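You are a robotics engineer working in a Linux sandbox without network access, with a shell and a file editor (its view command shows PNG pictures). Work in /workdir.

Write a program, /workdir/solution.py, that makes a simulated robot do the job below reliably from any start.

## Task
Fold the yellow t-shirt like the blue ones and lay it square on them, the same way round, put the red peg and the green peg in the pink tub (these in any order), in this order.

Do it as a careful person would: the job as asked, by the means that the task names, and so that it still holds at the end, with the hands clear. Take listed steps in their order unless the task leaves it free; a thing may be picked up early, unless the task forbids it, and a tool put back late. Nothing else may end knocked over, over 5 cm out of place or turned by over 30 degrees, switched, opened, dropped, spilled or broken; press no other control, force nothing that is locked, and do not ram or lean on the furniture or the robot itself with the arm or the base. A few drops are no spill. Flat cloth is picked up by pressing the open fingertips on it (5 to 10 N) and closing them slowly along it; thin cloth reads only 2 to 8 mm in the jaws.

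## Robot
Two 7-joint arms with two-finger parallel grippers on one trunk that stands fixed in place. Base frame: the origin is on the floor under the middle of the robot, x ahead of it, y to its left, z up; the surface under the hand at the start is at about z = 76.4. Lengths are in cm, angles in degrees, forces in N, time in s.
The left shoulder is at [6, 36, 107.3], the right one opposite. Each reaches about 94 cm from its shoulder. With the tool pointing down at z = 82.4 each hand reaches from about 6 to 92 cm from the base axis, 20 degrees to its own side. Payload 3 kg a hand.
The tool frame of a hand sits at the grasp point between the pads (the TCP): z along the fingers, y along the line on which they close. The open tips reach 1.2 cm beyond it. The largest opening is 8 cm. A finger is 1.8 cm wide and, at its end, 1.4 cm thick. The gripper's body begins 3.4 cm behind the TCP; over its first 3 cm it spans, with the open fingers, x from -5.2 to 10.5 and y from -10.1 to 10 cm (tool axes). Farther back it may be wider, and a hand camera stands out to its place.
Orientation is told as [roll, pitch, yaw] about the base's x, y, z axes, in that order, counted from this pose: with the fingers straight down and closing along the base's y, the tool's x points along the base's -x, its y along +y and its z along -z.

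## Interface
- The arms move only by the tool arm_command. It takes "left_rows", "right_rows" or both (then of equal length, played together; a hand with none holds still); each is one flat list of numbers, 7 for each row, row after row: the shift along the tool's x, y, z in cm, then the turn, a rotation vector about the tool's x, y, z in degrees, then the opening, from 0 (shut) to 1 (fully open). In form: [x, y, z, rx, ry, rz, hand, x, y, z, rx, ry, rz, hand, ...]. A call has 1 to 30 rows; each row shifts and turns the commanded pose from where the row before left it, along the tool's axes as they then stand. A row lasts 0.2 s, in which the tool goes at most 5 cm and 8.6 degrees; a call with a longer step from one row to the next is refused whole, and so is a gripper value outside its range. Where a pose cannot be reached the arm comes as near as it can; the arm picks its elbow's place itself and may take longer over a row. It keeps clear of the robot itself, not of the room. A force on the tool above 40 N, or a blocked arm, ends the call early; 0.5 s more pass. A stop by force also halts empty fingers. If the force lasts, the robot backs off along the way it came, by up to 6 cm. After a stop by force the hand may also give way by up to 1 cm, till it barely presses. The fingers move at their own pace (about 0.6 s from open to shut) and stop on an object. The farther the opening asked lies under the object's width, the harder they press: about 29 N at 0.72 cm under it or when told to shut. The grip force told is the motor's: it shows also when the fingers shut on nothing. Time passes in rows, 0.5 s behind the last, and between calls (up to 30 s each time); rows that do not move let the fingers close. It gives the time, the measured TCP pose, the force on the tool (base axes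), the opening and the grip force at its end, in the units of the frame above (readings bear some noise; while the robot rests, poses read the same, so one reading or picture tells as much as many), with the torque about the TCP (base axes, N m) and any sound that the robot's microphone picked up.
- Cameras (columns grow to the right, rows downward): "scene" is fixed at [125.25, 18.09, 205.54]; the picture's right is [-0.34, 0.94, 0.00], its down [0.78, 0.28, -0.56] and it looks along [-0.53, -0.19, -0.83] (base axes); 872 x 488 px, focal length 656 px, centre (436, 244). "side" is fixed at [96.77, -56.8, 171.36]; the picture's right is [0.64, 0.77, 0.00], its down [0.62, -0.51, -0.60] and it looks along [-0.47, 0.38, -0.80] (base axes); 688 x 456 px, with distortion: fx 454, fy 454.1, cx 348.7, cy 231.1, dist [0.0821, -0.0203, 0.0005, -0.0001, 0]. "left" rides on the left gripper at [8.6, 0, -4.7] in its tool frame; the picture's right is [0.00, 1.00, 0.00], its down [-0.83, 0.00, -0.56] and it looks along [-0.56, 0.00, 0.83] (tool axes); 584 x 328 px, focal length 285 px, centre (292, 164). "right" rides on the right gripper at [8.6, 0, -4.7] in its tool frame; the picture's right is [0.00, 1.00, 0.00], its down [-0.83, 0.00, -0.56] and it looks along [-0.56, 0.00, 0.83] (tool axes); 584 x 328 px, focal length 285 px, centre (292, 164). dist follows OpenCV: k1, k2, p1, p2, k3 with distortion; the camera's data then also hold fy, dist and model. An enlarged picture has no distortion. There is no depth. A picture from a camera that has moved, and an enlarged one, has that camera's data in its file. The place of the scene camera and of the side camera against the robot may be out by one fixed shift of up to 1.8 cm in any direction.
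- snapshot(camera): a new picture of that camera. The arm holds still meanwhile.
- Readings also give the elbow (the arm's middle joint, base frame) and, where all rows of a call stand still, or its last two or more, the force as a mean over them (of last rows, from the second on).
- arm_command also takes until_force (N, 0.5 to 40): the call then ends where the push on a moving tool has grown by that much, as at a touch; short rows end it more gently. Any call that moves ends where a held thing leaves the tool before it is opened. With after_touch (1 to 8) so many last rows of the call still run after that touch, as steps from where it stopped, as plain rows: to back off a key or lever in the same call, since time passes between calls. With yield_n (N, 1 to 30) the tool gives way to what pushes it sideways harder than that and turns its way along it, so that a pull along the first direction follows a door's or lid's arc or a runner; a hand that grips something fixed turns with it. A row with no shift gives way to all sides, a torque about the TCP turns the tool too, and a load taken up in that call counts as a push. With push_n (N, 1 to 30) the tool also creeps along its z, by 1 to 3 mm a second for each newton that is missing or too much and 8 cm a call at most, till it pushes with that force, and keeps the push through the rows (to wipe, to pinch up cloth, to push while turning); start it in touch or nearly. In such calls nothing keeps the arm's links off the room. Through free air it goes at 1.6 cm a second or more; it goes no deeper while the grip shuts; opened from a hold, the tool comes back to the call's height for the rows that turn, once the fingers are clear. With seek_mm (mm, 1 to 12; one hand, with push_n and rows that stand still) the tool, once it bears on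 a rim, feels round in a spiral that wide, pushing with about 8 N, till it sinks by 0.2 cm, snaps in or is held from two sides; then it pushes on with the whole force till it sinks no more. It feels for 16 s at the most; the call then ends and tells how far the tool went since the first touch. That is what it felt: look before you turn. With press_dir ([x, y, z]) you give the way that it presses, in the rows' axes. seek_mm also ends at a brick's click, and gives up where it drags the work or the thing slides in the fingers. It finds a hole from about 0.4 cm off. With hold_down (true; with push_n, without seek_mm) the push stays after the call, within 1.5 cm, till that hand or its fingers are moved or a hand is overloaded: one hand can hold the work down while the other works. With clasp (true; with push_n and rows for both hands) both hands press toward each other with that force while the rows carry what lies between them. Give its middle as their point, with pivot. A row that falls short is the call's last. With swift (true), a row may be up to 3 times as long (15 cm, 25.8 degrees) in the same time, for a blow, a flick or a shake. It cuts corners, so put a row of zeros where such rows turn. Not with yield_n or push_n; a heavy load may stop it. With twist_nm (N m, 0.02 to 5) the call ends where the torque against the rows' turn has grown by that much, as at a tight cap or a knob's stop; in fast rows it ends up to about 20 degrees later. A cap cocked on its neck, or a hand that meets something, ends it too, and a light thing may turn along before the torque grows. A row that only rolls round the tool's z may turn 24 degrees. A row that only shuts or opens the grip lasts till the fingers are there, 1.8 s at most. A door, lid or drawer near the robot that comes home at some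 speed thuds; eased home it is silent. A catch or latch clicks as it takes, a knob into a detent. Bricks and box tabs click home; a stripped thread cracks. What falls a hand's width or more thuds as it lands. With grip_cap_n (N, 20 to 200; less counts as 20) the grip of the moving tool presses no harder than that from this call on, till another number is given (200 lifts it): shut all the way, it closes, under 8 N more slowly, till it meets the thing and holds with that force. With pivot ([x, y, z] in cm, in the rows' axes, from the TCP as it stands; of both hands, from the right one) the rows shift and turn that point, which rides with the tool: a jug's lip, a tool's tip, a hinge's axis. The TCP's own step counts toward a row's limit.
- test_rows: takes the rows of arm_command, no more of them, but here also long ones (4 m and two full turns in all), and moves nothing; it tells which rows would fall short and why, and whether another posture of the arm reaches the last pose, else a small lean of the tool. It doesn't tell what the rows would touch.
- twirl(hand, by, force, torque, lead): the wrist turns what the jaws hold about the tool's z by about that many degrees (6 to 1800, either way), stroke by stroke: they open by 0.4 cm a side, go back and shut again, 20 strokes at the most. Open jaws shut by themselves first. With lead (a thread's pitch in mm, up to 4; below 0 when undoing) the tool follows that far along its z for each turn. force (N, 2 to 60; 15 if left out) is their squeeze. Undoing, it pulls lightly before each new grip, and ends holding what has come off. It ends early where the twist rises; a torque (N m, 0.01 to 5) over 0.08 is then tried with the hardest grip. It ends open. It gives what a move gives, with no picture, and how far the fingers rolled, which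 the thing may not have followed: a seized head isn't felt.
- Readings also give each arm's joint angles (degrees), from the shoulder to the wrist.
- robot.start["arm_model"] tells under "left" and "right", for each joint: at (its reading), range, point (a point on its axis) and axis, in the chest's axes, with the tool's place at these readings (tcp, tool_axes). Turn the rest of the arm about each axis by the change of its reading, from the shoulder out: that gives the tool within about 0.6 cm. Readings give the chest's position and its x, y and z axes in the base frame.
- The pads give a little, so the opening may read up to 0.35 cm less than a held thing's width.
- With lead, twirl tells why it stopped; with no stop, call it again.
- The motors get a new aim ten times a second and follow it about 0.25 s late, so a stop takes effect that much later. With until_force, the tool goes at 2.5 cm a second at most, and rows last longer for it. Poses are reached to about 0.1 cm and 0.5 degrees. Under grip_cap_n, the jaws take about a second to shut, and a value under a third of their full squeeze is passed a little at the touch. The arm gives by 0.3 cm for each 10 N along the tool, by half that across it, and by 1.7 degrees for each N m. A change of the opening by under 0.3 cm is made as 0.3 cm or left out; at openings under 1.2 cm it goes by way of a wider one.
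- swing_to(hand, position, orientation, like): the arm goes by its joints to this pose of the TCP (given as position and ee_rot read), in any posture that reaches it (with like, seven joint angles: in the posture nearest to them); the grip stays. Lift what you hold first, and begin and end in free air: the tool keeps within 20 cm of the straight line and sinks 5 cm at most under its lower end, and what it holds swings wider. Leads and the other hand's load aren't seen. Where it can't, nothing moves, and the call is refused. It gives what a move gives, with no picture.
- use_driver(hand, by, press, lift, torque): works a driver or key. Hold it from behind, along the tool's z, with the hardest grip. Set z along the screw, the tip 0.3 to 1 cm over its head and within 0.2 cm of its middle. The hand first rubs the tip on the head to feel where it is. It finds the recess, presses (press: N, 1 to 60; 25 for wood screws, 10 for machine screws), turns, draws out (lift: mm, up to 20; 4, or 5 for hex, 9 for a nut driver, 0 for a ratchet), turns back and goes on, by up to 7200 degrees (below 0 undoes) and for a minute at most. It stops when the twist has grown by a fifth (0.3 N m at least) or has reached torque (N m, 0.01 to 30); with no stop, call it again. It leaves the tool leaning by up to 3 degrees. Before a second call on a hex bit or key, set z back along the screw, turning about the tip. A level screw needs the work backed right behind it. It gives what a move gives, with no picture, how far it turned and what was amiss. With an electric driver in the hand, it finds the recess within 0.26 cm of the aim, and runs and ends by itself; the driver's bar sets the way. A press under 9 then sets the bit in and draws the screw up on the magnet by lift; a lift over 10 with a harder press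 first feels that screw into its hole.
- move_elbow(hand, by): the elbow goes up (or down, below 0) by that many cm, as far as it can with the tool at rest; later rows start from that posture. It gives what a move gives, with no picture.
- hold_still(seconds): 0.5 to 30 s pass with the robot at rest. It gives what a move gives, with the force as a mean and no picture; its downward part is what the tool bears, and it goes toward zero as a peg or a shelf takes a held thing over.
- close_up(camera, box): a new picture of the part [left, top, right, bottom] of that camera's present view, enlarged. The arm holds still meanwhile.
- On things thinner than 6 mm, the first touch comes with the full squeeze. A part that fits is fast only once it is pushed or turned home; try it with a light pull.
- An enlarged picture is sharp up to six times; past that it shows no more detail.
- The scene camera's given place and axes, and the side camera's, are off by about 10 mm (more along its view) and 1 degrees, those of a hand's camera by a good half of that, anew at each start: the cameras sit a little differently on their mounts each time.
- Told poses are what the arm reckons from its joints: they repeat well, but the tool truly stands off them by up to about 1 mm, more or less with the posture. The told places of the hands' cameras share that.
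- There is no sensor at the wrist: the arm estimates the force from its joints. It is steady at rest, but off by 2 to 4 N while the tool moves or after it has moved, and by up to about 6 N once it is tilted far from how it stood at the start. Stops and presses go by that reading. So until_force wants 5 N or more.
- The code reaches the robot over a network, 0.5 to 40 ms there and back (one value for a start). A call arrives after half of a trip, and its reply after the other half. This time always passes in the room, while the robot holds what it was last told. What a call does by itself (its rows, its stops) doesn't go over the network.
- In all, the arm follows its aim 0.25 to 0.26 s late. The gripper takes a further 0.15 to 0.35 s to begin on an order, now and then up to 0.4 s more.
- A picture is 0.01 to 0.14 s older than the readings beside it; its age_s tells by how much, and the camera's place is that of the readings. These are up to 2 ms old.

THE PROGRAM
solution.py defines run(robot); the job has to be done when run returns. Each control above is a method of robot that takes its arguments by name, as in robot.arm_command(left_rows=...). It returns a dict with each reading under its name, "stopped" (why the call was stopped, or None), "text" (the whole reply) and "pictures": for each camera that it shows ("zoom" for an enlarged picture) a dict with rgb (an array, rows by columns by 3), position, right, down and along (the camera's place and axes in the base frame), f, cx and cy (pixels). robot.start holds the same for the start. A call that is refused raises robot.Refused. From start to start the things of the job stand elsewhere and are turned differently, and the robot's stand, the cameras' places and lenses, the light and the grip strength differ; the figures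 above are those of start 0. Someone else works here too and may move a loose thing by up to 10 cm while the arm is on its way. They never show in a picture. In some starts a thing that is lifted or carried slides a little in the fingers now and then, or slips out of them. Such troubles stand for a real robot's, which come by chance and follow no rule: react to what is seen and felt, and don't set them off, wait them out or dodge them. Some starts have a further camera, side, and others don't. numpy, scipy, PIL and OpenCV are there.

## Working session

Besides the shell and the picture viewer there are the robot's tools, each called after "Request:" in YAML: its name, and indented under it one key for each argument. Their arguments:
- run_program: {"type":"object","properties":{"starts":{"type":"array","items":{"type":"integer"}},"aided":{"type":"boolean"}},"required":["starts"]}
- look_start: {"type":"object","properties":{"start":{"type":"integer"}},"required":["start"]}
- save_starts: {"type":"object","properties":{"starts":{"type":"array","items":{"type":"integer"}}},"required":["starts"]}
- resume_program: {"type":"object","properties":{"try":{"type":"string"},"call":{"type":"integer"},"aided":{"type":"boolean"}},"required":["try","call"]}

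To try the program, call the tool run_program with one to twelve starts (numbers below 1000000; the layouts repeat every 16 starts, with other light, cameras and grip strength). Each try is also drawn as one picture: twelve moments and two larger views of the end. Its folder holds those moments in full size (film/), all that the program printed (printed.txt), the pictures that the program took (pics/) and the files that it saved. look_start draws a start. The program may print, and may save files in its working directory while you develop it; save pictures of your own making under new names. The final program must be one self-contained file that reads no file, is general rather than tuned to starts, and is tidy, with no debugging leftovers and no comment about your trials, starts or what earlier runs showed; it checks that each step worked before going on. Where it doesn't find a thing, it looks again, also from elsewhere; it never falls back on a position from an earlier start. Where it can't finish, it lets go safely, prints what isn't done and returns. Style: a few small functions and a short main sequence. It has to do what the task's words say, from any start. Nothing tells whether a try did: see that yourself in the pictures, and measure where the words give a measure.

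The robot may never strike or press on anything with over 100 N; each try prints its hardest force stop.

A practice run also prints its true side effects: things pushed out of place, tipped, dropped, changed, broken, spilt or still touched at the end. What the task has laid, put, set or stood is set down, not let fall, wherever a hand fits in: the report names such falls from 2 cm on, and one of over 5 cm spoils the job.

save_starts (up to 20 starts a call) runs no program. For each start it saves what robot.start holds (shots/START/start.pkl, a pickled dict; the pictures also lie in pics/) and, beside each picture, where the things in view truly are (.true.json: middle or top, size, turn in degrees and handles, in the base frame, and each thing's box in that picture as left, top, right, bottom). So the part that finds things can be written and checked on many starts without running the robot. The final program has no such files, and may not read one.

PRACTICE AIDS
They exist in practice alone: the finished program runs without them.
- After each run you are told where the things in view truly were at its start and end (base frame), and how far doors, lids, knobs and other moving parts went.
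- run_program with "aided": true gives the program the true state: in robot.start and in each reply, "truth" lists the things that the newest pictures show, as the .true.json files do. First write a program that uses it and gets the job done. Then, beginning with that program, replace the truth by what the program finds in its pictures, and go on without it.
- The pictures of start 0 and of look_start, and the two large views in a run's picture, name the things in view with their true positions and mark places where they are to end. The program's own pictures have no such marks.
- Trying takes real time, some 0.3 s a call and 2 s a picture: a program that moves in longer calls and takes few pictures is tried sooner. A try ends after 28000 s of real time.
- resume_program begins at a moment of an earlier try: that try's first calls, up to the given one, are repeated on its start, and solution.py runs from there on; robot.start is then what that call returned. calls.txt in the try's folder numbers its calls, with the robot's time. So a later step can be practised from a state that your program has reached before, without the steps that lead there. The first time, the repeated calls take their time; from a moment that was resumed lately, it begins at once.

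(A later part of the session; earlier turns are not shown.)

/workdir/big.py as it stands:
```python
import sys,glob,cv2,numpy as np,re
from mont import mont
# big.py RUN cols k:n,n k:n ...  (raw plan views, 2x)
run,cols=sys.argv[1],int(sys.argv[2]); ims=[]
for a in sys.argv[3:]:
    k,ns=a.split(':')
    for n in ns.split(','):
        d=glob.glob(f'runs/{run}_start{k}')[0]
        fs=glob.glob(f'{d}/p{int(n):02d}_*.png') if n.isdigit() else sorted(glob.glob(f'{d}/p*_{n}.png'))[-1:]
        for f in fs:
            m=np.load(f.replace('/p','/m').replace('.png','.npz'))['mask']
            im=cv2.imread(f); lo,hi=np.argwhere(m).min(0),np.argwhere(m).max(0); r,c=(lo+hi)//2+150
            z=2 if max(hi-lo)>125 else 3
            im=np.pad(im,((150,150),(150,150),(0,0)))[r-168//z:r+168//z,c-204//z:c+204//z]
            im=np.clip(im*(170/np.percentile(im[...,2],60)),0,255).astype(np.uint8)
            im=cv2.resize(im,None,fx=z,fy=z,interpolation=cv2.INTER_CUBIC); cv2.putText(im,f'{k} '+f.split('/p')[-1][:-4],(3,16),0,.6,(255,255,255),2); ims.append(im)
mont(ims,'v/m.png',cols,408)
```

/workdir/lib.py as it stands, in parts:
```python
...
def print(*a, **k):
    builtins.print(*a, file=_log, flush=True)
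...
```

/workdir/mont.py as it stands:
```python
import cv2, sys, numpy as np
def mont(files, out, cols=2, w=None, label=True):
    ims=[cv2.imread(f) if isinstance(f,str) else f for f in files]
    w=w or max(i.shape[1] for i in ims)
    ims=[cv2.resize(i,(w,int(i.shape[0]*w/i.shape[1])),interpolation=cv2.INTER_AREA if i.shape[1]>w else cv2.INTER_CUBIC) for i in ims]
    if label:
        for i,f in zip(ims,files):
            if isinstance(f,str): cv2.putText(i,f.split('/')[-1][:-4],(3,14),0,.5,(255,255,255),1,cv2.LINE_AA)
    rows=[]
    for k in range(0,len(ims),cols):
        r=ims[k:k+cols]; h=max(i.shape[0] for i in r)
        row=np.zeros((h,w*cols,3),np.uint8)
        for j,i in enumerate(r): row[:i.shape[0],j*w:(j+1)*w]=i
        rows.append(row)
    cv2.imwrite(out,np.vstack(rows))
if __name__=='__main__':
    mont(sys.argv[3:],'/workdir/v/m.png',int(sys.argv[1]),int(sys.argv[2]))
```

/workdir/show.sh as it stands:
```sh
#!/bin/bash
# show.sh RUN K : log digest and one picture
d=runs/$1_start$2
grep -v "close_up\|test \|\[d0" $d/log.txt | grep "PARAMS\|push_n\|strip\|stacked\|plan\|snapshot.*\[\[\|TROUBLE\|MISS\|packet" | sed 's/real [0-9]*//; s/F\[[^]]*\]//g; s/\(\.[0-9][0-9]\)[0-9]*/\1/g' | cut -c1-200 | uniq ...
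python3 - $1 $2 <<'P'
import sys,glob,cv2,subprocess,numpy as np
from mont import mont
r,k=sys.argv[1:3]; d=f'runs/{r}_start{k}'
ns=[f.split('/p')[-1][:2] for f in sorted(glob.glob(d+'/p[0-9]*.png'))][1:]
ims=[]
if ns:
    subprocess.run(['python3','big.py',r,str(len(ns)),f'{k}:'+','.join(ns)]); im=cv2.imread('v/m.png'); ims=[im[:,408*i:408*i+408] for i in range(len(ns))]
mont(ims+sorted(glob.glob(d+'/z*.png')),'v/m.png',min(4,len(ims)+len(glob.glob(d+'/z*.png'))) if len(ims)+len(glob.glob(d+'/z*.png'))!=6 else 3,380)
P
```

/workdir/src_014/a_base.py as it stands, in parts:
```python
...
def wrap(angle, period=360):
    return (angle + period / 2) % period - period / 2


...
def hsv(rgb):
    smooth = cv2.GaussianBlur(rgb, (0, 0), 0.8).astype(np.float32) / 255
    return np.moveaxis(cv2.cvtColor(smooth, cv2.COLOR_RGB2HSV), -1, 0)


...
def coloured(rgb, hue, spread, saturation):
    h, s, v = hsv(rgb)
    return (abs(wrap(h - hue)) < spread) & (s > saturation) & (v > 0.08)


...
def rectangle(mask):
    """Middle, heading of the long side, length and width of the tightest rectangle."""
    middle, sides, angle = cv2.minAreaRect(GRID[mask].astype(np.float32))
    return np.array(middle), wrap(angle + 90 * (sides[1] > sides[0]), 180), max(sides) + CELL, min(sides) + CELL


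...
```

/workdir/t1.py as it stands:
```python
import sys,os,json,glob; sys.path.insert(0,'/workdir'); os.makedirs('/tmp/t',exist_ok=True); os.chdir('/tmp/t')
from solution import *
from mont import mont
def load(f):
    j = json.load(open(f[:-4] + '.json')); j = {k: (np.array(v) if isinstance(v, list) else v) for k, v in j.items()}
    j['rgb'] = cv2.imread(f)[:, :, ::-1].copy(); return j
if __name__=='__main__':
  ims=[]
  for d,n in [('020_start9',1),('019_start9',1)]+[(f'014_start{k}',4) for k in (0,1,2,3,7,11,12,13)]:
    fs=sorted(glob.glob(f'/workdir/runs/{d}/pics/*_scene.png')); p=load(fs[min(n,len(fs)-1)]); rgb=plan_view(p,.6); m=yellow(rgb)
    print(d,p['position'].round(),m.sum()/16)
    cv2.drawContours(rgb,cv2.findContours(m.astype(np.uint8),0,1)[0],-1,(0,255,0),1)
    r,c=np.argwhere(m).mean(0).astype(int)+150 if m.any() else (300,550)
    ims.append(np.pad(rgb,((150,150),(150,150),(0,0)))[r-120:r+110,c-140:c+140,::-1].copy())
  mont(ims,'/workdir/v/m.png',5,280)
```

```bash
cd /workdir; ./show.sh 021 9
```

```text
   plan (0, 0) [('l', [54.0, 19.0, 78.0, -91.0, 0.0, 0.0], [50.0, 20.0, 79.0, -120.0, 0.0, 0.0]), ('r', [54.0, -17.0, 78.0, 89.0, 0.0, 0.0], [32.0, -12.0, 79.0, 60.0, -0.0, -0.0])]
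#5 t=212.8  l17: [54.5 18.6 77.9] [  0.  -0. -90.]  o0.38 r17: [ 53.9 -17.5  77.8] [ 0. -0. 90.]  o0.32 {'push_n': 8} 
#8 snapshot {'camera': 'scene'} [[32.9, -14.5, 76.5], [42.7, -19.1, 76.6], [50.4, 9.8, 76.5], [57.3, 9.9, 77.6]] [57.9, 20.0, 76.6] 0.52 79.4
#11 snapshot {'camera': 'left'} [[33.1, -14.4, 76.6], [42.8, -19.2, 76.6], [50.4, 9.8, 76.5], [57.3, 9.8, 77.6]] [58.2, 19.8, 76.6] 0.53 79.5
#13 snapshot {'camera': 'right'} [[33.1, -14.4, 76.6], [42.8, -19.2, 76.6], [50.4, 9.8, 76.5], [57.3, 9.8, 77.6]] [58.2, 19.8, 76.6] 0.53 79.5
   strip [58.3 20.9 61.5  1. ] [[8.6, 9.0, 9.2, 9.1, 9.3], [-8.5, -8.8, -9.5, -9.2, -9.0]] print [0.3 0.3] len 43.63 pile (array([39.5, 40.6]), 0.0, 21.25, 18.0)
   plan (0, 0) [('l', [42.0, 4.0, 78.0, -28.0, 11.0, -6.0], [30.0, 48.0, 84.0, -90.0, -0.0, -20.0]), ('r', [54.0, -2.0, 78.0, 152.0, -11.0, 6.0], [30.0, 34.0, 84.0, 90.0, 0.0, 20.0])]
#16 t=246.8  l17: [41.8  4.6 78.2] [  0. -12. -29.]  o0.7 r17: [54.  -1.9 78.2] [ -0. -12. 152.]  o0.65 {'push_n': 8} 
#19 snapshot {'camera': 'scene'} [[47.9, 48.6, 82.0], [44.8, 34.2, 83.9], [42.7, 36.1, 83.6], [40.6, 41.0, 82.6]] [48.4, 40.8, 82.1] 0.28 85.7
#22 snapshot {'camera': 'left'} [[48.0, 48.8, 81.7], [45.3, 34.3, 83.6], [43.1, 36.2, 83.6], [40.7, 41.0, 82.6]] [48.6, 41.0, 81.6] 0.3 85.1
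#24 snapshot {'camera': 'left'} [[48.0, 48.8, 81.7], [45.3, 34.3, 83.6], [43.1, 36.2, 83.5], [40.7, 41.0, 82.6]] [48.6, 41.0, 81.6] 0.3 85.1
   stacked [[11.1, 11.4, 11.1, 10.9, 10.4, 10.1, 9.6, 9.1, 9.6], [-9.9, -10.6, -10.9, -10.9, -10.9, -10.6, -10.4, -9.9, -9.6]] down 0.4 23.4 print [0.3 1.1]
#25 snapshot {'camera': 'scene'} [[48.0, 48.8, 81.7], [45.3, 34.3, 83.6], [43.1, 36.2, 83.5], [40.7, 41.0, 82.6]] [48.6, 41.0, 81.6] 0.3 85.1
#27 snapshot {'camera': 'side'} [[48.0, 48.8, 81.7], [45.3, 34.3, 83.6], [43.1, 36.2, 83.5], [40.7, 41.0, 82.6]] [48.6, 41.0, 81.6] 0.3 85.1
```

View /workdir/v/m.png

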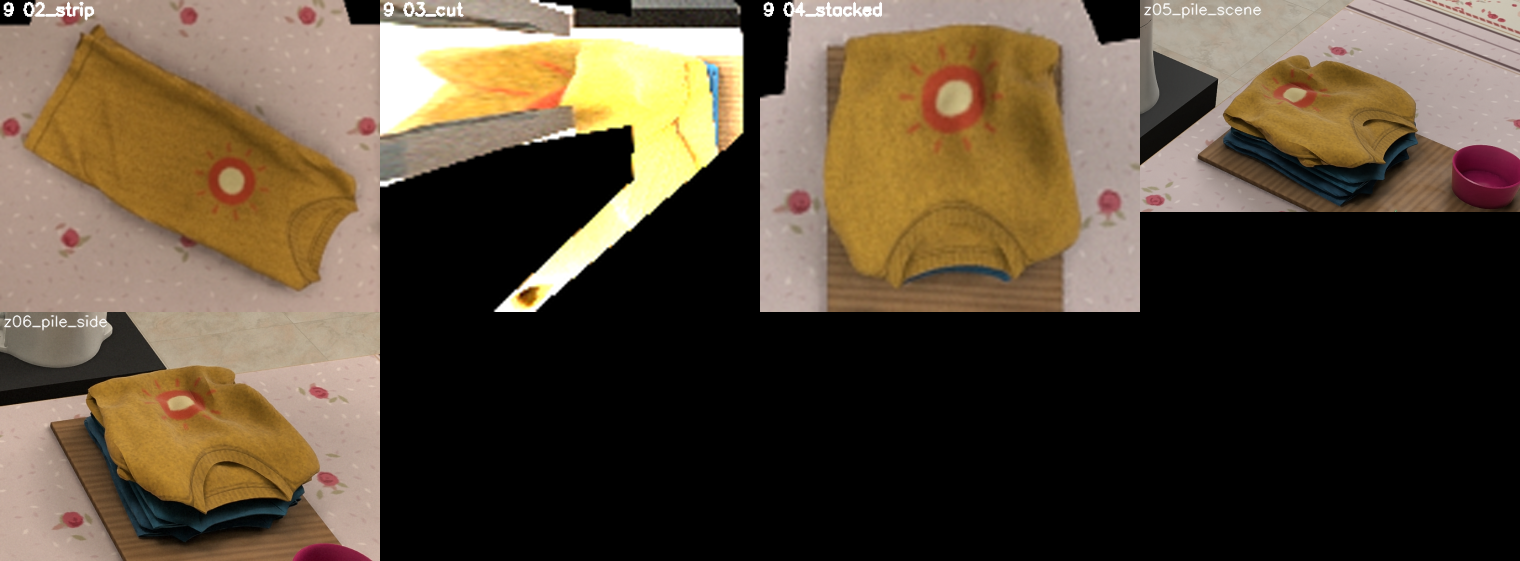

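```bash
cd /workdir; grep -v "snapshot\|close_up" runs/021_start9/log.txt | tail -11 | cut -c1-400; python3 - <<'E'
import json,glob
for t in json.load(open(sorted(glob.glob('/workdir/runs/021_start9/truth*.json'))[-1])):
    if 'shirt' in t['name']: print(t)
E
```

```text
   plan (0, 0) [('l', [42.0, 4.0, 78.0, -28.0, 11.0, -6.0], [30.0, 48.0, 84.0, -90.0, -0.0, -20.0]), ('r', [54.0, -2.0, 78.0, 152.0, -11.0, 6.0], [30.0, 34.0, 84.0, 90.0, 0.0, 20.0])]
#15 t=235.5 real 197 l15: [41.6  4.7 78.8] [ -0. -12. -29.] F[-0.7 -0.8  0.4] o5.51 r15: [54.1 -2.  78.8] [  0. -12. 152.] F[-0.7 -0.4  2.3] o5.48  
#16 t=246.8 real 299 l17: [41.8  4.6 78.2] [  0. -12. -29.] F[-1.2  0.2  8.3] o0.7 r17: [54.  -1.9 78.2] [ -0. -12. 152.] F[-1.3 -1.3  8.9] o0.65 {'push_n': 8} 
#17 t=253.4 real 355 l30: [45.  47.8 96.8] [ -0. -20. -90.] F[ 0.8 -1.7 -0.3] o0.62 r30: [44.9 33.4 96.8] [ -2. -23.  90.] F[ 0.5 -0.8  0. ] o0.65  
#18 t=256.9 real 388 l12: [29.8 47.6 84.2] [ -0. -20. -90.] F[ 1.2 -0.8  1.8] o0.65 r12: [29.7 33.5 84.1] [  0. -20.  90.] F[ 1.3 -1.2  1.7] o0.65  
#20 t=258.2 real 401 l1: [29.8 47.5 84.1] [ -0. -20. -90.] F[-0.5 -0.9  1. ] o3.16 r1: [29.6 33.6 84.1] [  0. -20.  90.] F[ 0.7 -0.9  0.5] o3.16  
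#21 t=259.6 real 413 l20: [29.8 47.5 86.6] [ -0. -20. -90.] F[-0.8 -1.  -0.3] o3.16 r20: [29.6 33.5 88.3] [  0. -20.  90.] F[0.8 0.  0.3] o3.16   left hand out of reach, approached as far as the arm can: row 1 (row 1: the arm would meet the other arm; short by 1.7 cm and 0.0 degrees)
   [d03_cut]
#23 t=264.6 real 423 l20: [ 36.9  40.8 113.1] [   0.   29. -171.] F[ 0.4  1.3 -0.5] o7.99 r20: [ 36.  -49.9 112.4] [ 0. -0. 70.] F[ 0.6 -0.3  0.9] o7.94  
   stacked [[11.1, 11.4, 11.1, 10.9, 10.4, 10.1, 9.6, 9.1, 9.6], [-9.9, -10.6, -10.9, -10.9, -10.9, -10.6, -10.4, -9.9, -9.6]] down 0.4 23.4 print [0.3 1.1]
   [d04_stacked]
{'name': 'yellow t-shirt', 'centre': [37.8, 40.7, 82.7], 'corners': [[48.5, 32.3, 83.4], [46.7, 51.7, 82.0], [28.8, 50.4, 82.5], [28.0, 31.9, 82.2]], 'top_z': 85.1, 'own_corners': [[48.0, 48.8, 81.7], [45.3, 34.3, 83.6], [43.1, 36.2, 83.5], [40.7, 41.0, 82.6]], 'lies_open': 0.3, 'neck': [48.6, 41.0, 81.6]}
{'name': 'folded blue t-shirt', 'centre': [39.6, 40.5, 80.3], 'size': [18.9, 22.9, 2.1], 'yaw': -89.0, 'tilt': 0, 'foot_top_z': [79.3, 81.4]}
{'name': 'folded blue t-shirt', 'centre': [39.5, 39.7, 78.2], 'size': [18.9, 22.9, 2.1], 'yaw': -91.0, 'tilt': 0, 'foot_top_z': [77.0, 79.4]}
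```

View /workdir/runs/021_start9/z05_pile_scene.png

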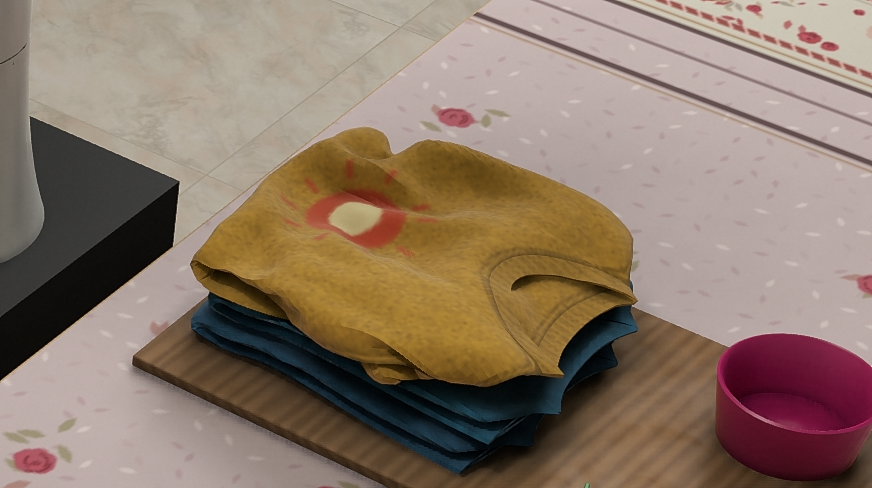

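```bash
cd /workdir; grep "peg\|tub\|plan" runs/014_start8/log.txt | tail -32 | grep -v "no plan \[\|\[d" | cut -c1-200 | head -14; echo; grep -B7 -A3 "rim" runs/014_start9/log.txt | cut -c1-220; ls runs/014_start8/d*peg* runs/014_start8/d*tub* runs/014_start9/d*peg* runs/014_start9/d*tub* > /tmp/l; python3 mont.py 7 200 $(cat /tmp/l | head -21)
```

```text
   peg red peg (array([72.6, 34.4]), -33.6900634765625, 6.3517022132873535, 2.3301258087158203)
   plan (0,) [('l', [73.0, 34.0, 79.0, -34.0, 0.0, -0.0], [73.0, 34.0, 79.0, -34.0, 0.0, -0.0])]
TROUBLE the red peg is not in the fingers
   tub [70.3 44.2] (array([70.2, 44.2]), -90.0, 9.25, 9.25) {'red peg': np.float64(0.0), 'green peg': np.float64(0.0)}
   peg red peg (array([68. , 36.9]), -22.61986541748047, 5.673077583312988, 2.076923370361328)
TROUBLE the red peg cannot be reached
   tub [70.4 44.2] (array([70.4, 44.1]), 11.309932708740234, 9.369400024414062, 9.3203706741333) {'red peg': np.float64(0.0), 'green peg': np.float64(0.0)}
TROUBLE the red peg was not found
   tub [70.4 44.1] (array([70.4, 44.1]), 45.0, 9.442387580871582, 9.442387580871582) {'red peg': np.float64(0.0), 'green peg': np.float64(0.0)}
TROUBLE the red peg was not found
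   tub [70.4 44.2] (array([70.4, 44.2]), -45.0, 9.442388534545898, 9.26561164855957) {'red peg': np.float64(0.0), 'green peg': np.float64(0.0)}
   peg red peg (array([68. , 36.8]), -26.565048217773438, 5.504759311676025, 2.038854241371155)
   plan (0,) [('l', [69.0, 36.0, 79.0, -57.0, -7.0, 10.0], [69.0, 36.0, 79.0, -57.0, -7.0, 10.0])]
   plan (0,) [('l', [71.0, 43.0, 84.0, -70.0, 0.0, 0.0], [71.0, 43.0, 79.0, -70.0, 0.0, 0.0])]

#132 t=323.7 real 2189 l1: [55.9 29.7 79.1] [ -0.  34. -81.] F-1.1 o3.94  
#133 t=325.0 real 2191 l1: [55.9 29.7 79.1] [ -0.  34. -81.] F-0.9 o1.51  
#134 t=326.1 real 2193 l3: [56.5 25.7 85. ] [ -0.  34. -81.] F-0.3 o1.51  
   plan (0,) [('l', [61.0, 46.0, 84.0, -130.0, 0.0, 0.0], [61.0, 46.0, 79.0, -130.0, 0.0, 0.0])]
#136 t=329.0 real 2199 l11: [60.4 45.9 83.6] [   0.    0. -130.] F0.2 o1.51  
#137 t=330.9 real 2205 l17: [60.6 45.9 82.3] [   0.    0. -130.] F-0.3 o1.51 {'until_force': 5} stopped in row 7 (left hand): the force on the tool changed by as much as was asked; the commanded pose now lies on the row'
#138 t=331.6 real 2207 l1: [60.5 45.9 82.6] [   0.   -0. -130.] F-1.6 o1.51  
TROUBLE the peg met the tub's rim
#139 t=332.3 real 2208 l1: [60.5 45.9 82.6] [   0.    0. -130.] F-1.8 o1.51  
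#140 t=333.2 real 2210 l1: [60.5 45.9 82.6] [   0.    0. -130.] F-1.8 o3.21 r1: [ 36.  -50.  112.4] [-0.  0. 70.] F1.5 o3.21  
#141 t=334.3 real 2212 l3: [60.4 45.8 92.4] [   0.    0. -130.] F-0.5 o3.21 r3: [ 36.  -50.  112.3] [-0.  0. 70.] F1.2 o3.21  
```

View /workdir/v/m.png

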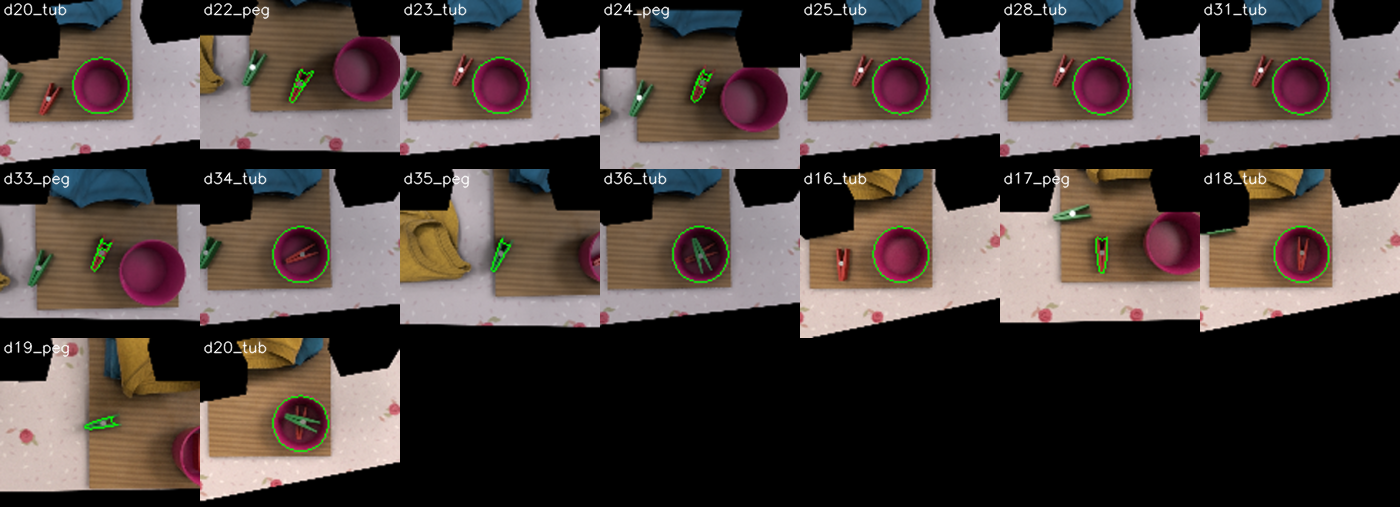

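```bash
cd /workdir; cat > t2.py <<'E'
from t1 import *
ims=[]
fs=sorted(glob.glob('/workdir/runs/01[34]_start*/p*_peg.png'))+sorted(glob.glob('/workdir/runs/014_start8/p*_tub.png'))[:4]
def red2(rgb): return coloured(rgb, 2, 14, 0.5)
def green2(rgb): return coloured(rgb, 128, 30, 0.3)
for f in fs:
    rgb=cv2.imread(f)[:,:,::-1].copy(); m=np.load(f.replace('/p','/m').replace('.png','.npz'))['mask']
    h,s,v=hsv(rgb); r,c=np.argwhere(m).mean(0).astype(int)
    if 'tub' in f: r-=10; c-=24
    else: print(f[14:],np.percentile(wrap(h[m]),[10,50,90]).round(),(100*np.percentile(s[m],[10,50,90])).round(),np.round(rectangle(m)[2:],1))
    a=rgb[r-22:r+22,c-22:c+22]; k=np.dstack([coloured(rgb, 4, 11, 0.58),coloured(rgb, 128, 28, 0.36),red2(rgb)|green2(rgb)])[r-22:r+22,c-22:c+22].astype(np.uint8)*255
    ims.append(np.vstack([a,k])[:,:,::-1].copy())
mont(ims[-20:],'/workdir/v/m.png',10,132)
E
python3 t2.py | tail -22
```

```text
013_start2/p29_peg.png [1. 1. 2.] [60. 66. 70.] [5.6 1.9]
013_start2/p31_peg.png [1. 1. 2.] [61. 66. 70.] [5.6 1.9]
013_start3/p12_peg.png [ 2.  3. 10.] [56. 62. 66.] [5.8 2. ]
013_start3/p15_peg.png [2. 4. 9.] [55. 62. 67.] [5.8 2. ]
013_start3/p17_peg.png [ 1.  4. 10.] [56. 62. 66.] [5.8 2. ]
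013_start3/p20_peg.png [ 2.  4. 10.] [56. 63. 67.] [6. 2.]
013_start3/p23_peg.png [1. 4. 9.] [56. 62. 66.] [5.8 2. ]
013_start3/p26_peg.png [ 2.  4. 10.] [56. 63. 66.] [6. 2.]
013_start3/p28_peg.png [ 1.  4. 10.] [57. 62. 66.] [5.8 2. ]
013_start3/p30_peg.png [1. 3. 9.] [54. 61. 66.] [5.8 2. ]
013_start4/p14_peg.png [ 4.  7. 14.] [49. 64. 69.] [6.  2.2]
013_start4/p16_peg.png [ 99. 122. 132.] [30. 42. 54.] [5.2 2. ]
013_start6/p13_peg.png [ 3.  7. 14.] [51. 65. 70.] [5.8 2.2]
013_start6/p17_peg.png [115. 129. 132.] [35. 43. 52.] [4.6 1.6]
013_start7/p17_peg.png [ 4.  7. 14.] [54. 67. 74.] [6.  2.2]
013_start7/p19_peg.png [ 87. 118. 130.] [30. 43. 55.] [5.5 1.9]
014_start8/p22_peg.png [ 1.  4. 10.] [58. 63. 68.] [6.4 2.3]
014_start8/p24_peg.png [ 2.  4. 11.] [59. 64. 67.] [5.7 2.1]
014_start8/p33_peg.png [1. 3. 7.] [56. 62. 66.] [5.5 2. ]
014_start8/p35_peg.png [113. 134. 138.] [31. 44. 55.] [5.6 2. ]
014_start9/p17_peg.png [ 4.  7. 14.] [55. 66. 71.] [6. 2.]
014_start9/p19_peg.png [ 76. 118. 129.] [35. 42. 52.] [5.5 1.9]
```

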